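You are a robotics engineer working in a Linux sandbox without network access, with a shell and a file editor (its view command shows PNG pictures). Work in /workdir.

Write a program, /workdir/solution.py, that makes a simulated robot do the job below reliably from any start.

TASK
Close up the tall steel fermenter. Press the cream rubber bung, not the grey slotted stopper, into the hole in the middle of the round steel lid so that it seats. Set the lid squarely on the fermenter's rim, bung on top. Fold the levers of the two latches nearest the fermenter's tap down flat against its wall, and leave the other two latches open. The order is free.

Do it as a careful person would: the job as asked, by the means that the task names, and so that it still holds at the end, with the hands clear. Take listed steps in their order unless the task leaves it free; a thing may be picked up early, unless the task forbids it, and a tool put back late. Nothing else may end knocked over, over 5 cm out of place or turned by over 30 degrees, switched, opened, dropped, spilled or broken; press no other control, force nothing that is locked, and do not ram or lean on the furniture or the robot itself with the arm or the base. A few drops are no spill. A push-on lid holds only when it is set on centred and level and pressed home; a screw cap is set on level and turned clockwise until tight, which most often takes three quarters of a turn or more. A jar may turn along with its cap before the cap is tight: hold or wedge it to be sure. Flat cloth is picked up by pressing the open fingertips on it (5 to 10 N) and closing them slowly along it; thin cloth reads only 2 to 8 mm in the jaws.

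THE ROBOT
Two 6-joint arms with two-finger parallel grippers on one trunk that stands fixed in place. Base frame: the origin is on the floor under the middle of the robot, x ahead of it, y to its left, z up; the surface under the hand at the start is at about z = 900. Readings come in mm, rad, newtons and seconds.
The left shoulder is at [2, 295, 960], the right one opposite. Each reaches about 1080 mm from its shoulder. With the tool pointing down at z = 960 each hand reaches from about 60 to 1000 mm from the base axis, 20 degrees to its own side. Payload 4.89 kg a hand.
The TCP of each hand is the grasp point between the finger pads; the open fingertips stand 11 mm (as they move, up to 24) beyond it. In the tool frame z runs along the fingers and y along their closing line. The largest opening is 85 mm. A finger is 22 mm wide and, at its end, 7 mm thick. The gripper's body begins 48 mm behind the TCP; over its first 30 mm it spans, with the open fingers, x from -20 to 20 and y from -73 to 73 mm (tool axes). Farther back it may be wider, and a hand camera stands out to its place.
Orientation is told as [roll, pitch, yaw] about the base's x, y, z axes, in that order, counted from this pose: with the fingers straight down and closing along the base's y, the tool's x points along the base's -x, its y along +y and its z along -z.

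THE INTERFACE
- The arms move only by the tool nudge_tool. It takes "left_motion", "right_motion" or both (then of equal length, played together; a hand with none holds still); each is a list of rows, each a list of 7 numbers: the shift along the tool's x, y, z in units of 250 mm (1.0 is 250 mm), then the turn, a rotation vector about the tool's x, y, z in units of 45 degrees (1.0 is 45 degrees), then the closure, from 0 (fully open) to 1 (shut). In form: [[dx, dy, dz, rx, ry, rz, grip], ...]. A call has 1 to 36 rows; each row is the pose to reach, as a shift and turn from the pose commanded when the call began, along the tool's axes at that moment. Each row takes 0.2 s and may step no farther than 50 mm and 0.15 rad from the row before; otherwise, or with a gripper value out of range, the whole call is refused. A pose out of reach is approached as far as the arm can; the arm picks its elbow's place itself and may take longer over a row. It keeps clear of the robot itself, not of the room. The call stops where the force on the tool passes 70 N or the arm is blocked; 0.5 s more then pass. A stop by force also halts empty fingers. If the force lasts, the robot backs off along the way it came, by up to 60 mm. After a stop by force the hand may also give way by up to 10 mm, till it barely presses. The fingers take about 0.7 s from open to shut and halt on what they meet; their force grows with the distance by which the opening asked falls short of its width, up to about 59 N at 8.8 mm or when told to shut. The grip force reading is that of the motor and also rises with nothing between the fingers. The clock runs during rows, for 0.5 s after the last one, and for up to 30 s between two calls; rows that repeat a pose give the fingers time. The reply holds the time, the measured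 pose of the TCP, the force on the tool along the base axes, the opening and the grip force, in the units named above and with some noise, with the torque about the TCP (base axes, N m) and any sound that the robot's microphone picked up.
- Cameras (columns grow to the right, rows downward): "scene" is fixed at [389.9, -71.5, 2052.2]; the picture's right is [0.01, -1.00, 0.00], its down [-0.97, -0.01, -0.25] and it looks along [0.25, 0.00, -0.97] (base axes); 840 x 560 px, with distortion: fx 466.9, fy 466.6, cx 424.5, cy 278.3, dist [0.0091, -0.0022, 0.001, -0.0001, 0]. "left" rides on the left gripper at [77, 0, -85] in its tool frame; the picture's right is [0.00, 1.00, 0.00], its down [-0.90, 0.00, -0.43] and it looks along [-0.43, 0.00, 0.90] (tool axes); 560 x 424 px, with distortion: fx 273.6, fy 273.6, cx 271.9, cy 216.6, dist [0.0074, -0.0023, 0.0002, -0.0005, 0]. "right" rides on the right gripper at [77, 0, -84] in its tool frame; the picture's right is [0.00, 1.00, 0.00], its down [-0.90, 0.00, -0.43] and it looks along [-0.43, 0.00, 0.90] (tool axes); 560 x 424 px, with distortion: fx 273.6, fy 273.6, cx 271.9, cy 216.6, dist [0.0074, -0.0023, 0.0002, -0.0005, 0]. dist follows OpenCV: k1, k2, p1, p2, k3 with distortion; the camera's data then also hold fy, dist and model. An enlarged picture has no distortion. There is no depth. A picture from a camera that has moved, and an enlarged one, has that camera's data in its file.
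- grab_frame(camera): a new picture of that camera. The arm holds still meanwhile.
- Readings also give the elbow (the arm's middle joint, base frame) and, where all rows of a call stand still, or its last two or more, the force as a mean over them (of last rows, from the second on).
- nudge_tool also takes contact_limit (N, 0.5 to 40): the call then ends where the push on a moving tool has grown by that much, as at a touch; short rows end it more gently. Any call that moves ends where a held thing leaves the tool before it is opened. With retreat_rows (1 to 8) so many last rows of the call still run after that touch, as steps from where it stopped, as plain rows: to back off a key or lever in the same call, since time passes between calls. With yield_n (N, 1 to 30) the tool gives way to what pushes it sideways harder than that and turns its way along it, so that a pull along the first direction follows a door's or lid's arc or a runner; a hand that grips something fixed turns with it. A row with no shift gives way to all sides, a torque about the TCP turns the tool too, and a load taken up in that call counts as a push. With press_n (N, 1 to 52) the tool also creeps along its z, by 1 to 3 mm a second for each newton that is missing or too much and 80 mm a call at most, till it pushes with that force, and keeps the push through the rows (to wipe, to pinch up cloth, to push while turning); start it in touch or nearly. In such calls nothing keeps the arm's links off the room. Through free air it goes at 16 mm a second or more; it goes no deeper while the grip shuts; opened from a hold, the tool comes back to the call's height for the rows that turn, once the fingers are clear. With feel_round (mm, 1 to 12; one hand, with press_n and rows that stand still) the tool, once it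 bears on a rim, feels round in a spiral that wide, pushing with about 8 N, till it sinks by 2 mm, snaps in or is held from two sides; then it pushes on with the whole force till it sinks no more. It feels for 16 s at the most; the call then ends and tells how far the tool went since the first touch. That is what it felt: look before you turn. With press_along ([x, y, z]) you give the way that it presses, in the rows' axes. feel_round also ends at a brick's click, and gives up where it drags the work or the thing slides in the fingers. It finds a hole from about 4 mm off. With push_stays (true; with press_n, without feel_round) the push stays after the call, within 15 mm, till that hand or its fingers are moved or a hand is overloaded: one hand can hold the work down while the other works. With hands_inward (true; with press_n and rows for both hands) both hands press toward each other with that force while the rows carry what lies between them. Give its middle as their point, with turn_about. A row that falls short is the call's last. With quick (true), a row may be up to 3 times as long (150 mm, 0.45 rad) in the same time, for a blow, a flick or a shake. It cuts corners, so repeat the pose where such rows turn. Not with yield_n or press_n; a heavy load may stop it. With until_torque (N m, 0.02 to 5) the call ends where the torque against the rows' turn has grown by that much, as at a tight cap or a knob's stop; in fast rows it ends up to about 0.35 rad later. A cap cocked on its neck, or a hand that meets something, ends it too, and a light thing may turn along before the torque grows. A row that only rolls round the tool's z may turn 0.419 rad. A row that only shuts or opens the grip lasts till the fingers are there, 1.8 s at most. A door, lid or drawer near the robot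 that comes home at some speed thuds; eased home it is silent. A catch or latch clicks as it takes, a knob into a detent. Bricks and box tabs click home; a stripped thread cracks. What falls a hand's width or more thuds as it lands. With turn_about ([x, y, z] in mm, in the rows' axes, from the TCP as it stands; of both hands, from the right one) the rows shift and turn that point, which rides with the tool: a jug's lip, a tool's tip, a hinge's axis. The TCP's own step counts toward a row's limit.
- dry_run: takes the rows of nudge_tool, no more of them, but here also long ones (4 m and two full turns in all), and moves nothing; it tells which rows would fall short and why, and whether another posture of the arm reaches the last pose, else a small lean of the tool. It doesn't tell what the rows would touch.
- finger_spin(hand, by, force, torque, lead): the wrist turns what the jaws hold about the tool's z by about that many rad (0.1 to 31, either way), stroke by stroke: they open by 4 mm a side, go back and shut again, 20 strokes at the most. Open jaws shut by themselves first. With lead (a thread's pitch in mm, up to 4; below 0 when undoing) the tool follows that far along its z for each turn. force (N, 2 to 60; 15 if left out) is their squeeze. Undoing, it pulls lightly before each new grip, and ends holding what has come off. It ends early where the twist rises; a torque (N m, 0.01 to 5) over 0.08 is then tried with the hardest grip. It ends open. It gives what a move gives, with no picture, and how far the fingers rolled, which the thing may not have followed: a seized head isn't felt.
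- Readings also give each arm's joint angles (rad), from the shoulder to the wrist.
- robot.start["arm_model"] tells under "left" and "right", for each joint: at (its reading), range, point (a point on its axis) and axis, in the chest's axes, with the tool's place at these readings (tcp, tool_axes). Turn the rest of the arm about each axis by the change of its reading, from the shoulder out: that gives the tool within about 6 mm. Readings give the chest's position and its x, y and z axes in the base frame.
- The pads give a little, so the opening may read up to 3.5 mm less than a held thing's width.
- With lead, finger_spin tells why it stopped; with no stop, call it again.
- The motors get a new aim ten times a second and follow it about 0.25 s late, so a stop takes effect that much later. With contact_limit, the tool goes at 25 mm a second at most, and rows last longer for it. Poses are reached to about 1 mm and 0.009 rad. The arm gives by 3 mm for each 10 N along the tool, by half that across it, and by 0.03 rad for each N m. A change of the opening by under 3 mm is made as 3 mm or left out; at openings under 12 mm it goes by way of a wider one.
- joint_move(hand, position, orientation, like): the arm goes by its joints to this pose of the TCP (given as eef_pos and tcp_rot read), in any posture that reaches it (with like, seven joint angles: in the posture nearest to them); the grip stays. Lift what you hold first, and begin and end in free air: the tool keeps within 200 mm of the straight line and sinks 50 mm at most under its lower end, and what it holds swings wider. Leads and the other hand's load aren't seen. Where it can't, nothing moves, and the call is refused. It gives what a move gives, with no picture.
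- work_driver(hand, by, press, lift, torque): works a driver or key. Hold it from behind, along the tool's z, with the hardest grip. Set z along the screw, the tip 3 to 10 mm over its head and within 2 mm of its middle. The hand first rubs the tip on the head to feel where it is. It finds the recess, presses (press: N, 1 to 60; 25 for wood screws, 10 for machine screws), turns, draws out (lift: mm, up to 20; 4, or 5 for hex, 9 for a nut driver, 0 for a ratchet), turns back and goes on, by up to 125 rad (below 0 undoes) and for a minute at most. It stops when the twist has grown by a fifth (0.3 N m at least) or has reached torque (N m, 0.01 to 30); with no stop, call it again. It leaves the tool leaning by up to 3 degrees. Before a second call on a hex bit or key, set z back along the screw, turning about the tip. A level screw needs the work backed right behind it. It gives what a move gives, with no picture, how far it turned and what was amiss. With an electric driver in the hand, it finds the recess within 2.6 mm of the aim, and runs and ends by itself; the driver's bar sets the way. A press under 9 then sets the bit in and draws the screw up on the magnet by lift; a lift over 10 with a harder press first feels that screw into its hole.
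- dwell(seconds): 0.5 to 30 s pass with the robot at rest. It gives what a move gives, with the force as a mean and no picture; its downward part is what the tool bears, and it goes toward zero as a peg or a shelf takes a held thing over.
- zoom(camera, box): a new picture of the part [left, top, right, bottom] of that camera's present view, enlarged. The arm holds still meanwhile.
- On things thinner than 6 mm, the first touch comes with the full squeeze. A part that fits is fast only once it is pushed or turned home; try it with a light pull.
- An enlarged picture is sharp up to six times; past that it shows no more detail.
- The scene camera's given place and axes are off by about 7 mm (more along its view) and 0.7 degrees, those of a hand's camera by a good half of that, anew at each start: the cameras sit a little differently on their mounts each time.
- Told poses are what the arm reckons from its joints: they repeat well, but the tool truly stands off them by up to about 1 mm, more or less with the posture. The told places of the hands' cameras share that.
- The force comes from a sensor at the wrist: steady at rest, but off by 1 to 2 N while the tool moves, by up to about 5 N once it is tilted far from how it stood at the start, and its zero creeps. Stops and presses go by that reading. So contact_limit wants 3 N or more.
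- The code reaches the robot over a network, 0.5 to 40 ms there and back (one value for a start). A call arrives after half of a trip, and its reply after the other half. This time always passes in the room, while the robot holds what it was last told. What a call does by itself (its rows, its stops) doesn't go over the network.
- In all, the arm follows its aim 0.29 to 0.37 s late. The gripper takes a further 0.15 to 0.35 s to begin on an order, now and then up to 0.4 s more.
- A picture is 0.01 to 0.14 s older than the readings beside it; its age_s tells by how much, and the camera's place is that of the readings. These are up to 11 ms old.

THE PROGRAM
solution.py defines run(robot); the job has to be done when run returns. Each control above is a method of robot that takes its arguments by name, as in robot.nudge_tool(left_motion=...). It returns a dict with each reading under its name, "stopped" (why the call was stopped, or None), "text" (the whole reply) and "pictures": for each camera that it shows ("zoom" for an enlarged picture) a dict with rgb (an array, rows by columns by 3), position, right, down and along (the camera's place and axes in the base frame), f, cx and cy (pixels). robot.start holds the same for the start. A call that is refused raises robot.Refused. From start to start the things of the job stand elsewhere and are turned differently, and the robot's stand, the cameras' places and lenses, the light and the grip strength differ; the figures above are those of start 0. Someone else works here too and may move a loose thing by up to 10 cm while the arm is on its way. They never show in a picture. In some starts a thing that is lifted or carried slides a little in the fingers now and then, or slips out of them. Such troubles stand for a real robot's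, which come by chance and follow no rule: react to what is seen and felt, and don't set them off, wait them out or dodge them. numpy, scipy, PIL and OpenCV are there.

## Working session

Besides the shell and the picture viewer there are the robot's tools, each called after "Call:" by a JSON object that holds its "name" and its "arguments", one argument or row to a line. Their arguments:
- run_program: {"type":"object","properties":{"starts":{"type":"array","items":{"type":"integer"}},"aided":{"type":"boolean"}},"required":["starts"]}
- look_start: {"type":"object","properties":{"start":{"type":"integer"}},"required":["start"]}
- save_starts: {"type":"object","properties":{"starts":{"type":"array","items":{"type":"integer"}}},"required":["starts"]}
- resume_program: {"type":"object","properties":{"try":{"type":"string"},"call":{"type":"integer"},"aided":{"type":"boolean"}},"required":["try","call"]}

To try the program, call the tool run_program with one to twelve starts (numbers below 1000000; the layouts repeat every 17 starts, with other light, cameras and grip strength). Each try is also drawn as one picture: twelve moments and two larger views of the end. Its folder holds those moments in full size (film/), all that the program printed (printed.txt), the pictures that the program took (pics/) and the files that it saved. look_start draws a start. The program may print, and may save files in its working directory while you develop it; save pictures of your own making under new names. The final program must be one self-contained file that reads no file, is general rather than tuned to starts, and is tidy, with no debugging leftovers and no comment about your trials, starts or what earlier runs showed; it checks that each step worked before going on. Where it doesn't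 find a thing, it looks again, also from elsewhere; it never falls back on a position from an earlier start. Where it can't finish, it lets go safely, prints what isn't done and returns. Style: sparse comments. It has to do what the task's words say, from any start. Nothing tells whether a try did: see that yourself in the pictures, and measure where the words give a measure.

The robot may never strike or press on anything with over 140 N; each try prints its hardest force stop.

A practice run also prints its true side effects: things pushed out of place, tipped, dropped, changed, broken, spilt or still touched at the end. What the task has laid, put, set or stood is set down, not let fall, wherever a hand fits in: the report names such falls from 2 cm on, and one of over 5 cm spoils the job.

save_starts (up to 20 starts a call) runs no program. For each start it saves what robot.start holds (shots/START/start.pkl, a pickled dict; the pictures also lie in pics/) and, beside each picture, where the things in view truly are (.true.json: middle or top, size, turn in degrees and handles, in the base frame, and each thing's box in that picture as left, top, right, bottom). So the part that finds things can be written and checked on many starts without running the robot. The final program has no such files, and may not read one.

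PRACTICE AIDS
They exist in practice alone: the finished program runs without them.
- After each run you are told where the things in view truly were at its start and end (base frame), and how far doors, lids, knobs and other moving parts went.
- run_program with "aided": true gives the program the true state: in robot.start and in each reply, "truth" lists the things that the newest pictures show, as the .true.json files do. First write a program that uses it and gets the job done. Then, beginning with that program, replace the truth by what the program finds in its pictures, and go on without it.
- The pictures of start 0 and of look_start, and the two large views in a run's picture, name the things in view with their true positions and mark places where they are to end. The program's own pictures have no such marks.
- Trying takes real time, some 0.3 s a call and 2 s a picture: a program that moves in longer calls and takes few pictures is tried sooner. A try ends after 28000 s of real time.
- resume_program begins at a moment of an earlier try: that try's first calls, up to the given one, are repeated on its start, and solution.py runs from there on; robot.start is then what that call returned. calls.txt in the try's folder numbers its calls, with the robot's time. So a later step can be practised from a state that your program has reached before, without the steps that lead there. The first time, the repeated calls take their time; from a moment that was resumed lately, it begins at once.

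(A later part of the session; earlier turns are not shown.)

View /workdir/v/a.png

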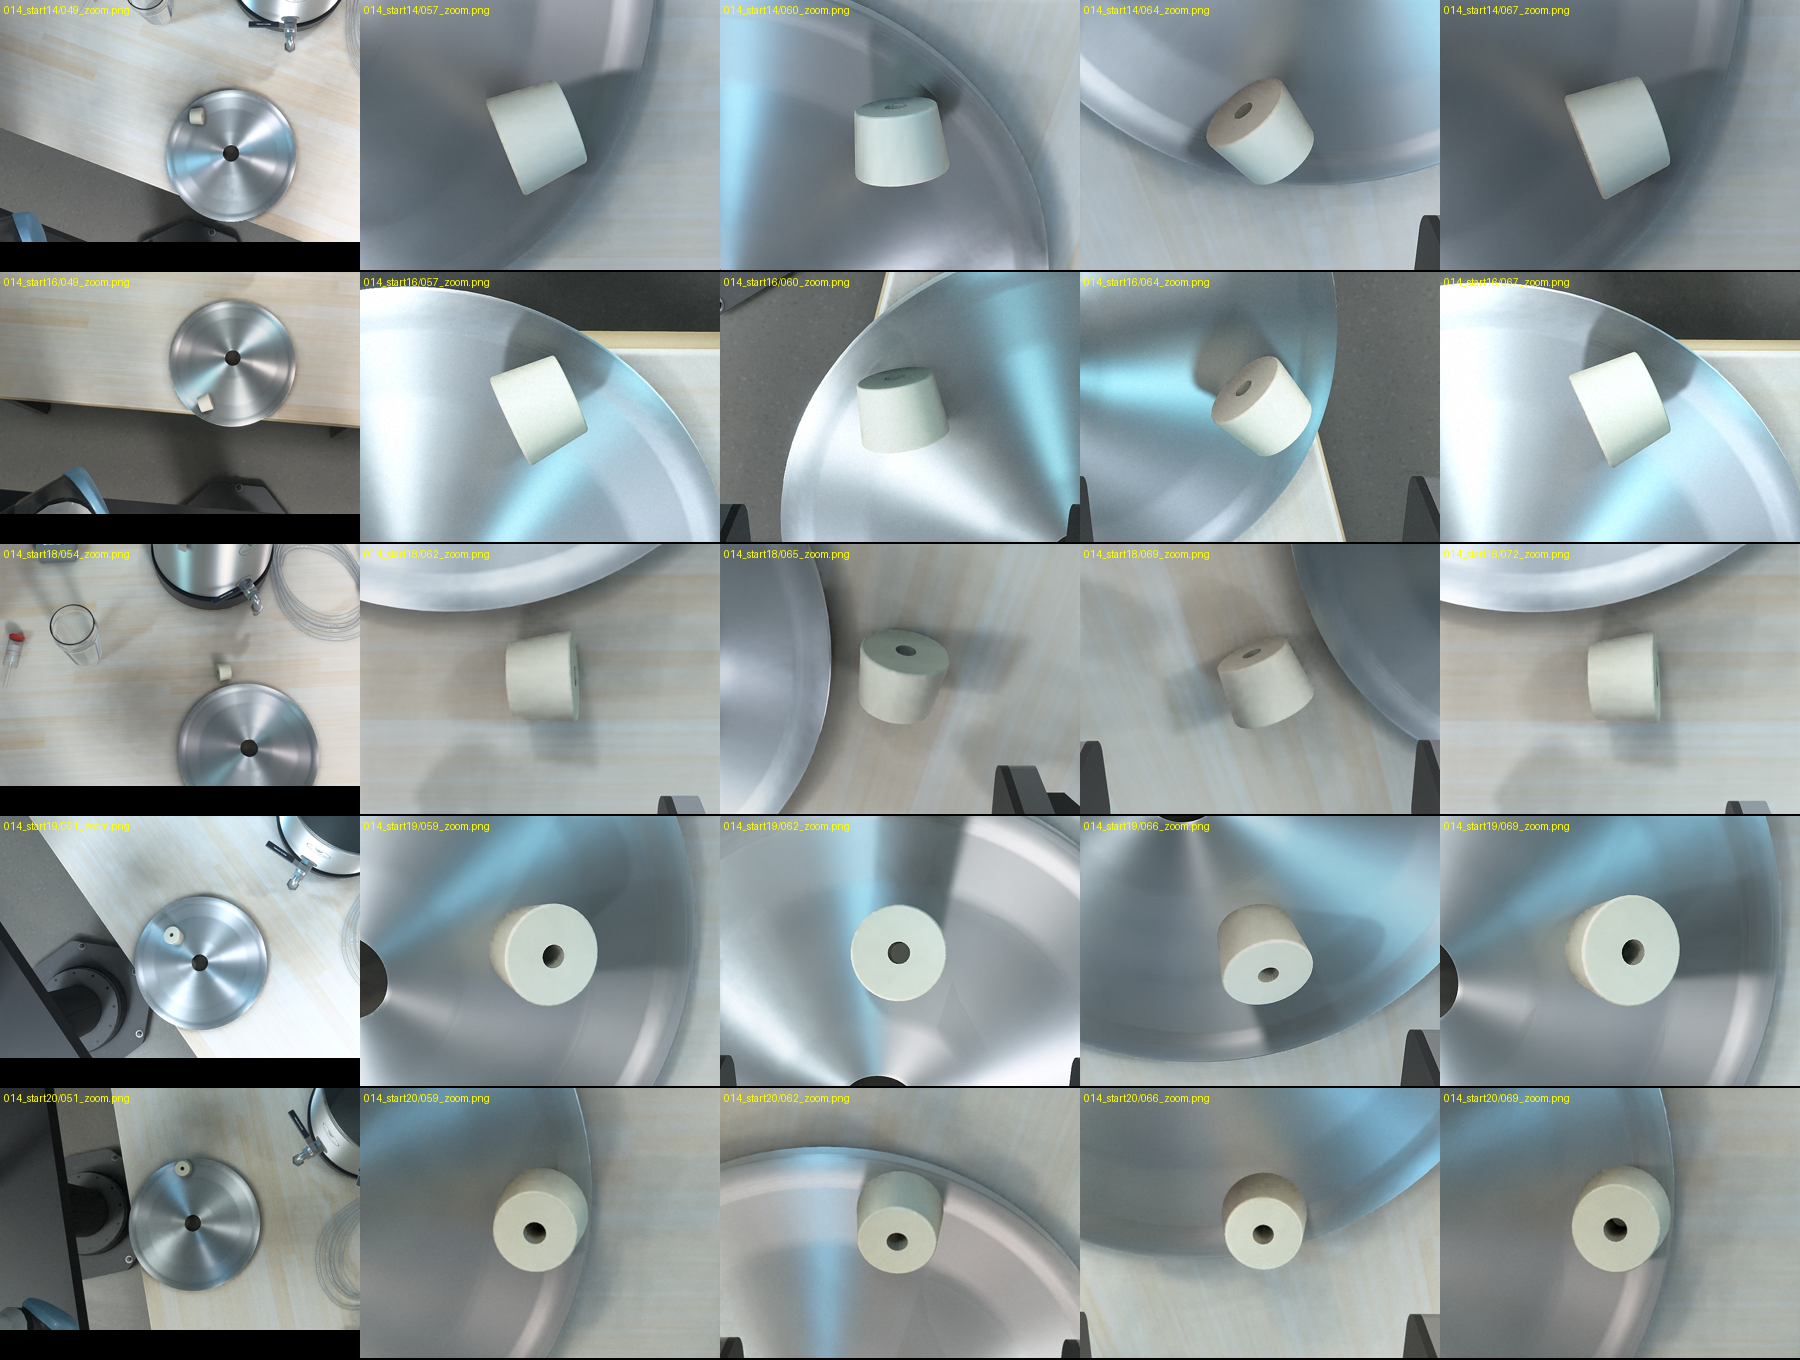

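```bash
cd /workdir/dev; cat build.sh; wc -l sol.py; sed -n 1,420p sol.py
```

```text
#!/bin/bash
# build.sh d [mischief] [stop] : debugging build (prints go to log.txt);  build.sh f : final build
cd /workdir/dev
if [ "$1" = d ]; then
  { sed "s/^MISCHIEF = 0/MISCHIEF = ${2:-0}/" sol.py; cat <<'PY'


import builtins
_log = open("log.txt", "w")
def print(*a):
    builtins.print(*a, file=_log, flush=True)
    if str(a[0]).startswith(("Not done", "  STOP", "  SHORT", "!")): builtins.print(*a)
PY
  [ -n "$3" ] && echo "Job.set_lid = Job.close_latches = lambda self: None"
  } > ../solution.py
else grep -v '#D$' sol.py > ../solution.py; fi
python3 -m py_compile ../solution.py && rm -rf ../__pycache__
874 sol.py
"""Closes the fermenter: seats the bung in the lid, sets the lid on the rim, folds the two latches by the tap."""
from functools import lru_cache

import cv2
import numpy as np
from scipy.optimize import least_squares, minimize
from scipy.spatial.transform import Rotation as Rot
np.set_printoptions(precision=1, suppress=True, linewidth=200)  #D
MISCHIEF = 0  #D
def fmt(x):  #D
    if isinstance(x, (list, tuple)): return "(" + " ".join(map(fmt, x)) + ")"  #D
    return f"{x:.3g}" if isinstance(x, (float, np.floating)) else str(x)  #D
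def note(*a): print("    ", *map(fmt, a))  #D

UP = np.array([0.0, 0.0, 1.0])
FLAT = np.array([1.0, 1.0, 0.0])

# Sizes of the things, in mm.
BENCH = np.array([650.0, 0.0, 900.0])
BUNG_HEIGHT, WIDE_RADIUS, NARROW_RADIUS, BORE_RADIUS = 25.0, 17.7, 15.3, 4.2
LID_HEIGHT, LID_RADIUS, LID_OVERLAP = 31.0, 135.3, 6.0
HOLE_HEIGHT, HOLE_RADIUS, RESTING_HEIGHT, SEATED_HEIGHT = 29.2, 16.5, 43.8, 42.6
RIM_HEIGHT, PIVOT_RADIUS, PIVOT_DEPTH = 317.0, 136.5, 34.0

# Openings of the jaws, and places in the tool frame.
READY, LIGHT_GRIP = 60.0, 32.0
BUNG_IN_HAND = np.array([0.0, 0.0, 12.0])
SHUT_TIP = np.array([0.0, 0.0, 24.0])
UPPER_CORNER = np.array([-11.0, 0.0, 24.0])
LOWER_CORNER = np.array([6.0, 0.0, 18.0])
LID_TILT, LATCH_TILT = 50.0, 45.0

# Views that fix a hand camera's mount: turn, tilt and the mark's place in the tool frame.
MOUNT_VIEWS = [(0, 0, (0, 0, 280)), (-55, 0, (0, 0, 140)), (-20, 0, (30, 95, 140)),
               (20, 0, (30, -95, 140)), (55, 0, (0, 0, 140)), (0, 40, (90, 0, 140))]


class Trouble(Exception):
    pass


def radial(degrees):
    angle = np.radians(degrees)
    return np.stack([np.cos(angle), np.sin(angle), np.zeros_like(angle)], -1)


def azimuth(vector):
    return float(np.degrees(np.arctan2(vector[1], vector[0])))


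def angle_between(a, b):
    return np.abs((a - b + 180) % 360 - 180)


def apart(a, b):
    return float(np.linalg.norm((a - b) * FLAT))


def unit(vector):
    return vector / (np.linalg.norm(vector, axis=-1, keepdims=True) + 1e-9)


def directions(count):
    """Unit vectors spread evenly over the sphere."""
    z = np.linspace(1, -1, count)[:, None]
    return radial(137.508 * np.arange(count)) * np.sqrt(1 - z ** 2) + z * UP


def at_height(point, z):
    return point * FLAT + z * UP


def tool(heading=0.0, tilt=0.0):
    """Tool axes with the fingers leaning by tilt from straight down toward heading."""
    return Rot.from_euler("yz", [-tilt, heading], degrees=True).as_matrix() @ np.diag([-1.0, 1.0, -1.0])


class View:
    """A picture with its camera; mount is a correction (shift, turn) in the camera's own axes."""

    def __init__(self, pic, mount=None):
        mount = np.zeros(6) if mount is None else mount
        axes = np.array([pic["right"], pic["down"], pic["along"]], float).T
        self.pic, self.blurred = pic, {}
        self.size = np.array(pic["rgb"].shape[1::-1])
        self.origin = np.asarray(pic["position"], float) + axes @ mount[:3]
        self.axes = axes @ Rot.from_rotvec(mount[3:]).as_matrix()
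        self.focal = np.array([pic["f"], pic.get("fy") or pic["f"]])
        self.middle = np.array([pic["cx"], pic["cy"]])
        self.dist = np.zeros(5) if pic.get("dist") is None else np.asarray(pic["dist"], float)

    def project(self, points):
        c = (np.asarray(points, float) - self.origin) @ self.axes
        depth = np.maximum(c[..., 2], 1e-3)
        x, y = np.clip(c[..., 0] / depth, -2, 2), np.clip(c[..., 1] / depth, -2, 2)
        k1, k2, p1, p2, k3 = self.dist
        r2 = x * x + y * y
        gain = 1 + r2 * (k1 + r2 * (k2 + r2 * k3))
        bent = np.stack([x * gain + 2 * p1 * x * y + p2 * (r2 + 2 * x * x),
                         y * gain + 2 * p2 * x * y + p1 * (r2 + 2 * y * y)], -1)
        return bent * self.focal + self.middle

    def light(self, blur=0.7):
        """The picture's log brightness, blurred by about so many pixels."""
        blur = max(round(blur, 1), 0.7)
        if blur not in self.blurred:
            self.blurred[blur] = cv2.GaussianBlur(np.log(np.float32(self.pic["rgb"]).mean(-1) + 25), (0, 0), blur)
        return self.blurred[blur]

    def sample(self, image, points):
        uv = np.float32(self.project(points))
        return cv2.remap(image, uv[..., 0], uv[..., 1], cv2.INTER_LINEAR, borderMode=cv2.BORDER_REPLICATE)

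    def holds(self, points):
        uv = self.project(points)
        return np.all((uv > 2) & (uv < self.size - 3), -1)

    def pixel_size(self, point):
        return max(float((point - self.origin) @ self.axes[:, 2]), 50.0) / self.focal[0]

    def on_level(self, points, z):
        rays = points - self.origin
        return self.origin + rays * (z - self.origin[2]) / rays[..., 2:]

    def box(self, point, times):
        half = self.size / (2 * times)
        middle = np.clip(self.project(point), half, self.size - half)
        return [int(v) for v in (*(middle - half), *(middle + half))]


# An outline is a pair of arrays: points of a thing's edges and their level normals.

def circle(radius, z=0.0, start=0.0, end=360.0, count=48):
    normals = radial(np.linspace(start, end, count, endpoint=False))
    return radius * normals + z * UP, normals


def curve(points):
    return points, unit(np.cross(UP, np.gradient(points, axis=0)))


def stroke(a, b, count=12):
    return curve(np.linspace(a, b, count))


def scaled(outline, scales):
    return [(outline[0] * scale, outline[1]) for scale in scales]


def join(*outlines):
    return tuple(np.concatenate(part) for part in zip(*outlines))


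def both_sides(outline):
    return join(outline, tuple(part * [1, -1, 1] for part in outline))


# Fittings as seen from the rim's centre when they point along x.
OPEN_LEVER = join(both_sides(stroke((146, 8.3, -30), (178, 8.3, -21.5))), stroke((179.3, -6, -21), (179.3, 6, -21), 8))
TAP_HANDLE = join(stroke((141, -28, -197), (141, -82, -197)), stroke((154, -28, -197), (154, -82, -197)))
TAP_BODY = both_sides(join(stroke((135, 10.5, -212), (165, 10.5, -212)), stroke((170, 6.5, -215), (192, 6.5, -222))))


def rim_outline(away):
    return join(circle(129.5, -1, away - 110, away + 110, 150), circle(125.7, -1, away + 70, away + 290, 150))


def lid_outline(away):
    """The lid's edge, counted from its foot."""
    return join(circle(LID_RADIUS, 7.8, away - 90, away + 90, 150), circle(LID_RADIUS, 0, away + 90, away + 270, 150))


def bung_outline(view, centre, axis):
    """The edges that a camera sees of a bung whose narrow end points along axis."""
    eye = view.origin - centre
    u = unit(eye - (eye @ axis) * axis)
    v = np.cross(axis, u)
    taper = (WIDE_RADIUS - NARROW_RADIUS) / BUNG_HEIGHT
    side = np.arccos(np.clip((HOLE_RADIUS - taper * (eye @ axis)) / max(eye @ u, 1e-6), -1, 1))

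    def arc(end, radius, span, count):
        angles = np.linspace(-span, span, count)[:, None]
        return end * BUNG_HEIGHT / 2 * axis + radius * (np.cos(angles) * u + np.sin(angles) * v)

    edges, tips = [], []
    for end, radius in ((-1, WIDE_RADIUS), (1, NARROW_RADIUS)):
        if end * (eye @ axis) > BUNG_HEIGHT / 2:
            edges += [arc(end, radius, 3.05, 36), arc(end, BORE_RADIUS, 2.9, 12)]
        elif side > 0.3:
            edges.append(arc(end, radius, 0.95 * side, 18))
        tips.append(arc(end, radius, side, 2))
    if abs(unit(eye) @ axis) < 0.95:
        edges += [np.linspace(a, b, 10)[1:-1] for a, b in zip(*tips)]
    return join(*(curve(view.on_level(centre + edge, centre[2]) - centre) for edge in edges))


def edge_strength(along, across, floor):
    """-1 to 1: how clearly the brightness changes along an edge's normal rather than across it."""
    return along / np.sqrt(along ** 2 + 2 * across ** 2 + floor ** 2)


def match(view, centre, outlines, reach, grid, dark=False, floor=0.06):
    """Slides outlines over the level of centre; gives place, score and outline number of the best fits."""
    flats = [(view.on_level(centre + points, centre[2]) - centre)[:, :2] for points, _ in outlines]
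    span = int(np.ceil(reach / grid))
    size = 2 * span + 1
    half = span + int(max(np.abs(flat).max() for flat in flats) / grid) + 4
    steps = np.arange(-half, half + 1) * grid
    plane = centre + np.stack(np.broadcast_arrays(steps[:, None], steps[None, :], 0.0), -1)
    pixel = view.pixel_size(centre)
    seen = view.holds(plane) * max(pixel, grid) / grid
    gx, gy = (np.float32(g * seen) for g in np.gradient(view.sample(view.light(0.8 * grid / pixel), plane)))

    @lru_cache(maxsize=None)
    def strengths(direction):
        nx, ny, _ = radial(direction).tolist()
        strength = edge_strength(gx * nx + gy * ny, gx * ny - gy * nx, floor)
        return strength if dark else np.abs(strength)

    best, which = np.full((size, size), -1.0, np.float32), np.zeros((size, size), int)
    for number, (flat, (_, normals)) in enumerate(zip(flats, outlines)):
        bins = np.rint(np.degrees(np.arctan2(normals[:, 1], normals[:, 0])) / 7.5) * 7.5 % (360 if dark else 180)
        corners = np.rint(flat / grid).astype(int) + half - span
        score = sum(strengths(b)[i:i + size, j:j + size] for (i, j), b in zip(corners, bins)) / len(flat)
        which[score > best] = number
        best = np.maximum(best, score)
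    padded = np.pad(best, 1, mode="edge")
    peaks = np.argwhere(best >= cv2.dilate(best, np.ones((9, 9))))
    fits = []
    for i, j in peaks[np.argsort(-best[tuple(peaks.T)])[:12]]:
        di, dj = (0.5 * (high - low) / max(2 * mid - low - high, 1e-6)
                  for low, mid, high in (padded[i:i + 3, j + 1], padded[i + 1, j:j + 3]))
        fits.append((centre + grid * np.array([i - span + di, j - span + dj, 0]), float(best[i, j]), which[i, j]))
    return fits


def edge_score(view, points, normals, step, floor=0.06):
    """Mean edge strength along each row of points, judged over step mm."""
    light = view.light(0.7 * step / view.pixel_size(points[0, 0]))
    along, across = ((view.sample(light, points + step * way) - view.sample(light, points - step * way)) / 2
                     for way in (normals, np.cross(UP, normals)))
    return np.abs(edge_strength(along, across, floor)).mean(-1)


def match_around(view, centre, outline, azimuths):
    """Scores an outline at each of these turns about the upright through centre."""
    turns = Rot.from_euler("z", -np.reshape(azimuths, (-1, 1)), degrees=True).as_matrix()
    return edge_score(view, centre + outline[0] @ turns, outline[1] @ turns, view.pixel_size(centre))


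def grid_for(view, centre, reach):
    return max(0.6 * view.pixel_size(centre), reach / 500, 0.25)


# Each finder gives places on the level of centre, likeliest first.

def find_hole(view, centre, reach):
    fine = reach < 10
    outlines = scaled(circle(HOLE_RADIUS, count=64 if fine else 24),
                      np.arange(0.92, 1.09, 0.01) if fine else (0.97, 1.02))
    fits = match(view, centre, outlines, reach, grid_for(view, centre, reach) * (1 if fine else 1.4), True, 0.15)
    note("hole", reach, fits[:1], [s for p, s, k in fits[1:2]])  #D
    return [place for place, score, _ in fits if score > 0.7]


def find_bung(view, centre, reach):
    """Finds the wide face of an upright bung."""
    fine = reach < 10
    grid = grid_for(view, centre, reach)
    bores = scaled(circle(BORE_RADIUS, count=48 if fine else 12), np.arange(0.9, 1.16, 0.05) if fine else (1.0,))
    tops = scaled(circle(WIDE_RADIUS), np.arange(0.94, 1.07, 0.01 if fine else 0.03))
    fits = []
    for bore, bore_score, _ in match(view, centre, bores, reach, grid, True, 0.15 if grid > 1 else 0.03):
        top, top_score, _ = match(view, bore, tops, 1.2, min(grid, 0.6), floor=0.02)[0]
        fits.append((bore_score * top_score, (bore + top) / 2))
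        fits[-1] += (_,)  #D
    fits.sort(key=lambda fit: -fit[0])
    note("bung", reach, fits[:1], [f[0] for f in fits[1:2]])  #D
    return [fit[1] for fit in fits if fit[0] > 0.4]


def find_tumbled(view, centre, reach):
    """Finds the middle of a bung that lies any way up."""
    if reach < 10:
        reach, grid = 10, 0.7
    else:
        grid = max(reach / 250, 1.0)
    outlines = [bung_outline(view, centre, axis) for axis in directions(300)]
    fits = match(view, centre, outlines, reach, grid, floor=0.02)
    note("tumbled", reach, [(p, s, directions(300)[k]) for p, s, k in fits[:1]], [(p, s) for p, s, k in fits[1:4]])  #D
    return [place for place, score, _ in fits if score > 0.5]


def fit_bung(sights):
    """Middle, axis and score of the bung that best explains several (place, view) sights of it."""
    rays = [unit(place - view.origin) for place, view in sights]
    across = [np.eye(3) - np.outer(ray, ray) for ray in rays]
    middle = np.linalg.solve(sum(across), sum(a @ place for a, (place, _) in zip(across, sights)))

    def cost(x, step):
        outlines = [(view, bung_outline(view, x[:3], unit(x[3:]))) for _, view in sights]
        return -np.mean([edge_score(view, x[:3] + points[None], normals[None], step, 0.02)
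                         for view, (points, normals) in outlines])

    def refine(x, step):
        simplex = np.vstack([x, x + 1.5 * step * np.eye(6)])
        return minimize(cost, x, (step,), "Nelder-Mead", options=dict(initial_simplex=simplex, maxfev=200)).x

    axes = sorted(20 * directions(300), key=lambda axis: cost(np.r_[middle, axis], 1.5))[:3]
    fits = [refine(refine(np.r_[middle, sign * axis], 1.2), 0.5) for axis in axes for sign in (1, -1)]
    best = min(fits, key=lambda x: cost(x, 0.5))
    note("fit", middle, [(x[:3], 100 * unit(x[3:]), -cost(x, 0.5)) for x in fits])  #D
    return best[:3], unit(best[3:]), -cost(best, 0.5)


def is_cream(view, place):
    """Tells the bung's plain pale face from a grey or slotted one."""
    light = view.light()
    face = view.sample(light, place + np.stack([circle(radius)[0] for radius in (8, 10, 12)])).mean(0)
    bench = view.sample(light, place + circle(40)[0][None])
    slot = np.max((np.roll(face, 5) + np.roll(face, -5)) / 2 - face)
    note("cream", np.median(face) - np.median(bench), slot)  #D
    return np.median(face) > np.median(bench) - 0.12 and slot < 0.25


def find_free_bung(view, centre, reach):
    return [place for place in find_bung(view, centre, reach) if is_cream(view, place)]


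def find_rim(view, centre, reach):
    fits = match(view, centre, scaled(circle(128, count=72), (0.98, 1.0, 1.02)), reach, 3)
    note("rim", fits[:1], [s for p, s, k in fits[1:2]])  #D
    return [place for place, score, _ in fits if score > 0.6]


class Link:
    """The robot, with its latest readings and all it has heard."""

    def __init__(self, robot):
        self.robot, self.reply, self.sounds = robot, robot.start, []

    def call(self, name, **arguments):
        self.reply = getattr(self.robot, name)(**arguments)
        self.sounds += [line for line in self.reply["text"].splitlines() if line.startswith("heard")]
        if self.reply["stopped"] and "as much as was asked" not in self.reply["stopped"]: print("  STOP", self.reply["time"], self.reply["stopped"])  #D
        for line in self.reply["text"].splitlines():  #D
            if line.startswith("heard"): print("  ", self.reply["time"], line)  #D
        return self.reply["stopped"]

    def heard(self, sound):
        return any(sound in line for line in self.sounds)

    def picture(self, camera, mount=None):
        reply = self.robot.grab_frame(camera=camera)  #D
        self.truth(reply)  #D
        return View(reply["pictures"][camera], mount)  #D
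        return View(self.robot.grab_frame(camera=camera)["pictures"][camera], mount)

    def enlarged(self, camera, box, mount=None):
        reply = self.robot.zoom(camera=camera, box=box)  #D
        self.truth(reply)  #D
        return View(reply["pictures"]["zoom"], mount)  #D
        return View(self.robot.zoom(camera=camera, box=box)["pictures"]["zoom"], mount)

    def truth(self, reply):  #D
        seen = self.__dict__.setdefault("seen", {})  #D
        for t in reply.get("truth", []):  #D
            if t["name"] in ("drilled bung", "fermenter lid", "fermenter rim"):  #D
                state = (t.get("centre", t.get("top")), t.get("tilt"), t.get("foot_top_z"))  #D
                if seen.get(t["name"]) != state: print("      TRUE", self.reply["time"], t["name"], *state)  #D
                seen[t["name"]] = state  #D
  #D

class Arm:
    def __init__(self, link, name):
        start = link.robot.start
        self.link, self.name = link, name
        self.side = 1 if name == "left" else -1
        self.base = np.add(start["arm_model"][name]["point"][0], start["chest position"])
        self.home = np.array([300.0, 430.0 * self.side, 1300.0])
        self.grip = 1 - min(self.reading("width") / 85, 1.0)
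        self.mount = None

    def reading(self, key):
        return np.array(self.link.reply[f"{self.name}_{key}"], float)

    @property
    def position(self):
        return self.reading("eef_pos")

    @property
    def axes(self):
        return Rot.from_euler("xyz", self.reading("tcp_rot")).as_matrix() @ tool()

    def bearing(self, point):
        return azimuth(point - self.base)

    def follow(self, poses, **options):
        """Runs through the poses in one call; returns why it stopped early, if it did."""
        origin, frame = self.position, self.axes
        rows = [[*map(float, (position - origin) @ frame / 250),
                 *map(float, Rot.from_matrix(frame.T @ axes).as_rotvec() / (np.pi / 4)), float(self.grip)]
                for position, axes in poses]
        return self.link.call("nudge_tool", **{f"{self.name}_motion": rows}, **options)

    def go(self, position, axes=None, step=40.0, turn=0.12, **options):
        """Moves straight to a pose and settles there; returns why it stopped early, if it did."""
        axes = self.axes if axes is None else axes
        for _ in range(4):
            origin, frame = self.position, self.axes
            twist = Rot.from_matrix(frame.T @ axes).as_rotvec()
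            count = int(max(np.linalg.norm(position - origin) / step, np.linalg.norm(twist) / turn)) + 1
            shares = np.minimum(np.arange(1, count + 3) / count, 1)[:36]
            stop = self.follow([(origin + (position - origin) * share,
                                 frame @ Rot.from_rotvec(twist * share).as_matrix()) for share in shares], **options)
            if stop or np.linalg.norm(self.position - position) < 5 and shares[-1] == 1:
                break
        if not stop and np.linalg.norm(self.position - position) > 5: print("  SHORT", self.name, position, self.position)  #D
        return stop
```

```bash
cd /workdir/dev; sed -n 420,1000p sol.py
```

```text
    def lift(self, height, **options):
        return self.go(self.position + height * UP, **options)

    def lower_to_touch(self, position, axes, force=4.0):
        """Creeps down to position; tells whether it met something on the way."""
        return bool(self.go(position, axes, step=2.5, contact_limit=force))

    def jaws(self, opening):
        self.grip = 1 - opening / 85
        self.follow([(self.position, self.axes)] * 3)
        return float(self.reading("width"))

    def steady_force(self):
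        self.link.call("dwell", seconds=0.5)
        return self.reading("wrist_force")

    def park(self):
        if np.linalg.norm(self.position - self.home) > 10:
            if self.position[2] < self.home[2] - 200:
                self.go(at_height(self.position, self.home[2] - 180))
            self.go(self.home, tool())

    def sight(self, finder, guess, reach=130):
        """Finds a mark in the hand camera, first in the whole picture, then enlarged; gives place and view."""
        wide = self.link.picture(self.name, self.mount)
        for place in finder(wide, guess, reach)[:3]:
            near = self.link.enlarged(self.name, wide.box(place, 4), self.mount)
            for exact in finder(near, place, 4)[:1]:
                return exact, near
        return None, None

    def show(self, tag):  #D
        r = self.reading  #D
        print(f"  {tag} t={self.link.reply['time']}", self.name, r("eef_pos"), np.degrees(r("tcp_rot")), "F", r("wrist_force"), "T", 100 * r("torque"), "w", r("width"), "g", r("grip_force"))  #D
  #D

class Job:
    def __init__(self, robot):
        self.link = Link(robot)
        self.left, self.right = Arm(self.link, "left"), Arm(self.link, "right")
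        self.table = BENCH[2]
        self.rim = self.lid = self.bung = self.spot = None

    def park(self):
        self.left.park()
        self.right.park()

    def use(self, arm):
        (self.right if arm is self.left else self.left).park()
        return arm

    def arm_for(self, point):
        return self.use(self.left if point[1] > 0 else self.right)

    def keep_off(self, position, distance=300.0):
        """The nearest place that is at least this far from the fermenter's axis."""
        return position + max(distance - apart(position, self.rim), 0) * radial(azimuth(position - self.rim))

    # Looking

    def overviews(self, close_on=None):
        """Views of the bench: from the scene camera, then from the hands."""
        self.park()
        wide = self.link.picture("scene")
        if close_on is not None:
            yield self.link.enlarged("scene", wide.box(close_on, wide.size[1] * wide.pixel_size(close_on) / 450))
        yield wide
        for arm in (self.left, self.right):
            self.use(arm)
            for y in (0, 250 * arm.side):
                arm.go(np.array([420, y, self.table + 480]), tool(0, 5))
                yield self.link.picture(arm.name, arm.mount)
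        self.park()
        yield self.link.picture("scene")

    def search(self, finder, height, what):
        for view in self.overviews():
            for place in finder(view, at_height(BENCH, self.table + height), 600)[:1]:
                return place
        raise Trouble(f"{what} was not found")

    def fix_mount(self, arm, finder, guess):
        """Sights one mark from several sides and solves for the camera's mount and the mark's place."""
        sights = []
        for turn, tilt, where in MOUNT_VIEWS:
            axes = tool(arm.bearing(guess) + turn, tilt)
            arm.go(self.keep_off(guess - axes @ where), axes)
            place, view = arm.sight(finder, guess)
            if place is not None:
                sights.append((view.pic, view.project(place)))
                guess = place
            elif not sights:
                return None

        def misses(x):
            views = [(View(pic, x[:6]), uv) for pic, uv in sights]
            return np.concatenate([(view.project(x[6:]) - uv) * view.pixel_size(x[6:]) / 0.3 for view, uv in views]
                                  + [x[:3] / [4, 4, 8], x[3:6] / 0.008])

        fit = least_squares(misses, np.r_[np.zeros(6), guess], x_scale=[1] * 3 + [0.002] * 3 + [1] * 3)
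        print("  MOUNT", arm.name, len(sights), fit.x[:3], np.degrees(fit.x[3:6]), "mark", fit.x[6:], "res", np.abs(fit.fun).max().round(2))  #D
        if len(sights) >= 5 and np.abs(fit.fun).max() < 4:
            arm.mount = fit.x[:6]
            return fit.x[6:]
        return guess

    def prepare(self, arm, finder, height, guess, what):
        """Makes sure that the arm's camera is fixed; returns the mark's place."""
        for _ in range(4):
            if arm.mount is not None:
                return guess
            place = self.fix_mount(arm, finder, guess)
            guess = self.search(finder, height, what) if place is None else place
        raise Trouble(f"{what} could not be measured")

    def hover(self, arm, finder, height, guess):
        """Brings the open hand just above a mark; returns its exact place, or None if it isn't there."""
        arm.jaws(READY)
        guess = at_height(guess, self.table + height)
        clearance = 65 if apart(arm.position, guess) < 20 else 170
        for _ in range(6):
            arm.go(self.keep_off(guess + clearance * UP, 260), tool())
            place, _ = arm.sight(finder, guess)
            if place is None and clearance > 100:
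                return None
            if place is not None and clearance < 100 and apart(place, guess) < 15:
                return place
            clearance, guess = (170, guess) if place is None else (65, place)
        return None

    # The bung

    def free_spot(self):
        """A place on the bench where the bung can be put down."""
        away = radial(azimuth(self.spot - self.lid))
        return at_height(self.spot + max(LID_RADIUS + 50 - apart(self.spot, self.lid), 0) * away, self.table)

    def holds_bung(self, arm):
        return 1.5 < arm.reading("grip_force") and 27 < arm.reading("width") < 39

    def put_down(self, arm, axes, middle):
        """Sets the held bung, whose middle is at this place in the tool frame, on the bench."""
        self.bung = self.free_spot()
        target = self.bung - axes @ middle
        clear = max(arm.position[2], target[2] + LID_HEIGHT + 30)
        if not (arm.go(at_height(arm.position, clear), step=15)
                or arm.go(at_height(target, clear), axes, step=20, turn=0.1)):
            arm.lower_to_touch(target + 10 * UP, axes, 3)
        arm.show("put down")  #D
        self.bung = arm.position + arm.axes @ middle
        arm.jaws(READY)
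        arm.lift(70)

    def study_bung(self, arm):
        """Finds the middle and axis of a bung that has got away."""
        level = self.table + BUNG_HEIGHT
        for overview in self.overviews(self.bung):
            guess = at_height(self.bung, level)
            for place in find_tumbled(overview, guess, 250)[:3]:
                sights = []
                for heading, lean in ((0, 0), (-75, -40), (75, -40), (0, 25)):
                    axes = tool(heading)
                    arm.go(self.keep_off(place - axes @ [lean, 0, 150], 280), axes)
                    seen, view = arm.sight(find_tumbled, place, 50)
                    if seen is not None:
                        sights.append((seen, view))
                        place = seen
                    elif not sights:
                        break
                if len(sights) >= 3:
                    middle, axis, score = fit_bung(sights)
                    print("  STUDY", middle, axis * 100, np.degrees(np.arccos(-axis[2])).round(), round(score, 2))  #D
                    if score > 0.55:
                        return middle, axis
        raise Trouble("the bung was lost")

    def right_bung(self, arm, middle, axis):
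        """Takes a tumbled bung and puts it down upright, or on its side if it stood on its head."""
        lean = np.degrees(np.arccos(np.clip(-axis[2], -1, 1)))
        heading = -90.0 * arm.side
        if lean > 135:
            take, leave = tool(heading, 40), tool(heading, -50)
        else:
            way = azimuth(axis) if lean > 10 else azimuth(middle - self.lid)
            sign = 1 if angle_between(way, arm.bearing(middle)) < 90 else -1
            take = tool(way if sign > 0 else way + 180)
            leave = tool(heading, -sign * min(lean, 55 if sign > 0 else 45))
        held = np.array([0.0, 0.0, 14.0])
        arm.jaws(READY)
        arm.go(middle - take @ held + 100 * UP)
        arm.go(middle - take @ held + 60 * UP, take)
        if arm.go(middle - take @ held, take, step=5, contact_limit=4):
            arm.lift(5)
        held = (middle - arm.position) @ arm.axes
        arm.jaws(LIGHT_GRIP - 2)
        arm.show("tumbled gripped")  #D
        self.link.picture(arm.name)  #D
        if self.holds_bung(arm):
            self.put_down(arm, leave, held)
        else:
            arm.jaws(READY)
            arm.lift(70)

    def recover_bung(self, arm):
        """Gets a stray bung to stand upright; tells whether it sits in the hole."""
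        for _ in range(6):
            arm.jaws(READY)
            middle, axis = self.study_bung(arm)
            self.bung = middle
            height = middle[2] + BUNG_HEIGHT / 2 - self.table
            if axis[2] < -0.985 and abs(height - BUNG_HEIGHT) < 4:
                return False
            if axis[2] < -0.985 and abs(height - RESTING_HEIGHT) < 3 and apart(middle, self.lid) < 15:
                return True
            self.right_bung(arm, middle, axis)
        raise Trouble("the bung would not stand upright")

    def pick_bung(self, arm):
        top = self.hover(arm, find_free_bung, BUNG_HEIGHT, self.bung)
        if top is None:
            return False
        self.bung = top
        if not arm.go(top - tool() @ BUNG_IN_HAND, tool(), step=10, contact_limit=6):
            arm.jaws(LIGHT_GRIP)
            arm.show("bung gripped")  #D
            if self.holds_bung(arm):
                return True
            arm.jaws(READY)
        arm.lift(60)
        return False

    def held_bung(self, arm):
        """The place of the held bung's top in the tool frame."""
        place, _ = arm.sight(find_bung, arm.position + arm.axes @ BUNG_IN_HAND, 15)
        print("  held", None if place is None else (place - arm.position) @ arm.axes)  #D
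        return None if place is None else (place - arm.position) @ arm.axes

    def carry_to_hole(self, arm, carry):
        """Brings the held bung to where the hand camera has the hole in clear view; tells whether it sees it."""
        for offset in ([45, 0, 0], [45, 0, 0], [-20, 0, 50], [45, 0, 0], [45, 0, 0]):
            if arm.go(at_height(self.lid, carry) + offset, tool(), step=20) or not self.holds_bung(arm):
                return False
            hole, _ = arm.sight(find_hole, self.lid)
            if hole is not None:
                moved, self.lid = apart(hole, self.lid), hole
                if moved < 15 and offset[2] == 0:
                    return True
        return False

    def insert_bung(self, arm):
        carry = self.table + LID_HEIGHT + BUNG_HEIGHT + BUNG_IN_HAND[2] + 8
        arm.go(at_height(arm.position, carry), tool(), step=15)
        arm.show("bung lifted")  #D
        self.mischief(arm)  #D
        for aside in ((0, 0, 0), (1.2, 0, 0), (-1.2, 0, 0), (0, 1.2, 0), (0, -1.2, 0)):
            held = self.held_bung(arm) if self.holds_bung(arm) and self.carry_to_hole(arm, carry) else None
            arm.show("bung carried")  #D
            if held is None:
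                break
            seat = at_height(self.lid, self.table + RESTING_HEIGHT) + aside - tool() @ held
            if arm.go(at_height(seat, carry - 1), tool(), step=15) or arm.go(at_height(seat, carry - 3), tool()):
                break
            arm.show("above hole")  #D
            self.held_bung(arm)  #D
            arm.lower_to_touch(seat - 1.5 * UP, tool(), 3)
            arm.show(f"inserted {seat}")  #D
            if arm.position[2] < seat[2] + 5 and self.holds_bung(arm):
                arm.jaws(READY)
                arm.lift(45)
                self.bung = self.lid
                return True
            arm.go(at_height(arm.position, carry), tool())
        self.bung = arm.position
        if self.holds_bung(arm):
            self.put_down(arm, tool(), BUNG_IN_HAND + BUNG_HEIGHT / 2 * UP)
            self.lid = self.search(find_hole, HOLE_HEIGHT, "the lid")
        return False

    def mischief(self, arm):  #D
        if not MISCHIEF or getattr(self, "dropped", 0): return  #D
        self.dropped = 1  #D
        rng = np.random.default_rng(int(abs(arm.mount.sum()) * 1e6))  #D
        spot = self.lid + rng.uniform(20, 190) * radial(azimuth(self.spot - self.lid) + rng.uniform(-70, 70))  #D
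        arm.go(at_height(spot, arm.position[2] + 5 + 15 * (MISCHIEF > 1)), tool(rng.uniform(-90, 90), rng.uniform(-60, -35) * (MISCHIEF > 1)))  #D
        arm.jaws(READY); arm.lift(30); arm.go(arm.position, tool())  #D
  #D
    def press_bung(self, arm):
        """Presses the bung that rests in the hole home; tells whether it snapped in."""
        top = self.hover(arm, find_bung, RESTING_HEIGHT, self.bung)
        if top is None:
            return None
        self.bung = top
        arm.jaws(0)
        touch = top - tool() @ SHUT_TIP
        arm.go(touch + 8 * UP, tool(), step=15, contact_limit=6)
        touched = arm.lower_to_touch(touch - 5 * UP, tool())
        arm.show(f"touch {touch}")  #D
        if not touched or arm.position[2] > touch[2] + 3:
            arm.lift(40)
            return None
        self.link.sounds.clear()
        for force in (30, 35, 40, 45, 48):  #D
            arm.follow([(arm.position, tool())] * 6, press_n=force)  #D
            if self.link.heard("snap"): print("  SNAPPED AT", force); break  #D
        arm.follow([(arm.position, tool())] * 8, press_n=52)
        arm.show("pressed")  #D
        arm.go(touch + 30 * UP, tool())
        return self.link.heard("snap")

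    def seat_bung(self):
        self.lid = self.search(find_hole, HOLE_HEIGHT, "the lid")
        self.spot = self.bung = self.search(find_free_bung, BUNG_HEIGHT, "the bung")
        arm = self.arm_for(self.bung)
        self.lid = self.prepare(arm, find_hole, HOLE_HEIGHT, self.lid, "the lid")
        self.table = self.lid[2] - HOLE_HEIGHT
        in_hole = False
        for _ in range(6):
            if in_hole or self.pick_bung(arm) and self.insert_bung(arm):
                if self.press_bung(arm) is not None:
                    return
            in_hole = self.recover_bung(arm)
        raise Trouble("the bung did not go in")

    # The lid

    def fermenter_view(self):
        wide = self.link.picture("scene")
        return self.link.enlarged("scene", wide.box(self.rim - 50 * UP, wide.size[1] * wide.pixel_size(self.rim) / 520))

    def measure_fermenter(self):
        """Rim, tap and latches as the scene camera sees them."""
        self.park()
        view = self.fermenter_view()
        centre = at_height(self.rim, self.table + RIM_HEIGHT)
        scales = np.arange(0.97, 1.031, 0.005)
        place, score, number = match(view, centre, scaled(rim_outline(azimuth(centre - view.origin)), scales), 25, 0.5)[0]
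        scale = scales[number]
        self.seen_rim = view.origin + (place - view.origin) / scale
        turns = np.arange(0, 360, 0.25)
        levers = match_around(view, self.seen_rim, OPEN_LEVER, turns).reshape(4, -1).mean(0)
        taps = np.prod([match_around(view, self.seen_rim, part, turns) for part in (TAP_HANDLE, TAP_BODY)], 0)
        tap = turns[taps.argmax()]
        self.latches = sorted(turns[levers.argmax()] + np.arange(4) * 90, key=lambda a: angle_between(a, tap))
        print("  RIM", place, round(score, 2), round(scale, 3), self.seen_rim, "levers", levers.max().round(2), "tap", tap, taps.max().round(2), taps[angle_between(turns, tap) > 25].max().round(2), np.array(self.latches))  #D
        self.rim = place

    def lid_offset(self, foot):
        """How far the lid, with its foot this high over the rim, is off the rim's centre."""
        view = self.fermenter_view()
        centre = self.seen_rim + foot * UP
        outlines = scaled(lid_outline(azimuth(centre - view.origin)), np.arange(0.99, 1.011, 0.005))
        place, score, scale = match(view, centre, outlines, 35, 0.5)[0]
        print("  LID", round(foot, 1), place - centre, round(score, 2), round(scale, 3))  #D
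        return place - centre

    def pick_lid(self, arm):
        self.bung = self.prepare(arm, find_bung, SEATED_HEIGHT, self.bung, "the bung")
        self.bung = self.hover(arm, find_bung, SEATED_HEIGHT, self.bung)
        self.lid = at_height(self.bung, self.table + LID_HEIGHT)
        axes = tool(arm.bearing(self.lid) - 20 * arm.side, LID_TILT)
        touch = self.lid + 4 * UP - axes @ LOWER_CORNER
        arm.go(touch + 45 * UP, axes)
        arm.go(touch + 8 * UP, axes, step=10, contact_limit=6)
        arm.lower_to_touch(touch - 6 * UP, axes, 3)
        arm.show(f"lid touch {touch}")  #D
        arm.go(at_height(touch, arm.position[2] + 4.2), axes)
        empty = arm.steady_force()
        arm.jaws(0)
        held = (self.lid - LID_HEIGHT * UP - arm.position) @ arm.axes
        arm.show("lid gripped")  #D
        self.link.picture(arm.name)  #D
        arm.lift(15, step=4)
        weight = (empty - arm.steady_force())[2]
        arm.show(f"lid lifted {weight:.1f}")  #D
        self.link.picture(arm.name)  #D
        return held if weight > 2.5 else None

    def place_lid(self, arm, held):
        axes = tool(arm.bearing(self.rim), LID_TILT)
        rim = at_height(self.rim, self.table + RIM_HEIGHT)
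        foot = self.keep_off(arm.position + arm.axes @ held, 360)
        if arm.go(foot - arm.axes @ held, step=15): return False
        if arm.go(at_height(foot, rim[2] + 42) - axes @ held, axes, step=25, turn=0.08): return False
        arm.show("lid up")  #D
        self.link.picture(arm.name)  #D
        for height in (42, 10, 10):
            if arm.go(rim + height * UP - axes @ held, axes, step=20): return False
            arm.show("lid over")  #D
            foot = arm.position + arm.axes @ held
            rim = at_height(foot - self.lid_offset(foot[2] - rim[2]), rim[2])
            if arm.go(rim + height * UP - axes @ held, axes, step=10): return False
        self.link.picture(arm.name)  #D
        arm.lower_to_touch(rim - (LID_OVERLAP + 8) * UP - axes @ held, axes, 7)
        foot = arm.position + arm.axes @ held
        arm.show(f"lid down {foot}")  #D
        self.rim = at_height(foot - self.lid_offset(-LID_OVERLAP), foot[2] + LID_OVERLAP)
        arm.jaws(READY)
        arm.lift(40)
        arm.park()
        self.lid_offset(-LID_OVERLAP)
        return True

    def set_lid(self):
        self.measure_fermenter()
        arm = self.arm_for(self.rim)
        held = self.pick_lid(arm)
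        if held is None or not self.place_lid(arm, held):
            self.link.picture(arm.name); self.link.picture("scene")  #D
            raise Trouble("the lid was lost")

    # The latches

    def fold(self, latch):
        out = radial(latch)
        arm = self.arm_for(out)
        axes = tool(latch - 180, LATCH_TILT)
        pivot = self.rim + PIVOT_RADIUS * out - PIVOT_DEPTH * UP

        def at(angle):
            way = radial(angle) * (38 + 0.14 * max(angle, 0))
            return pivot + way[0] * out + way[1] * UP - axes @ UPPER_CORNER

        arm.grip = 1.0
        arm.go(at(38) + 50 * out + 30 * UP, axes)
        arm.go(at(38), axes, step=10, contact_limit=6)
        free = arm.steady_force()
        self.link.sounds.clear()
        log = []  #D
        for angle in (24, 10, -10, -30, -48, -58, -63, -67, -71, -74):
            arm.go(at(angle), axes, step=3)
            log.append((angle, float(round((arm.reading("wrist_force") - free) @ out, 1)), float(round((arm.reading("wrist_force") - free)[2], 1))))  #D
            if self.link.heard("click"):
                break
        print("  FOLD", latch, log)  #D
        arm.go(arm.position + 50 * out, step=10)
        arm.lift(100)
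        arm.park()

    def close_latches(self):
        for latch in self.latches[:2]:
            self.fold(latch)
        print("  LEVERS", match_around(self.fermenter_view(), self.seen_rim, OPEN_LEVER, self.latches) * 100)  #D


def run(robot):
    job = Job(robot)
    try:
        job.rim = job.search(find_rim, RIM_HEIGHT, "the fermenter")
        job.seat_bung()
        job.set_lid()
        job.close_latches()
    except (Trouble, robot.Refused) as trouble:
        print("Not done:", trouble)
        for camera in ("left", "right", "scene"): job.link.picture(camera)  #D
```

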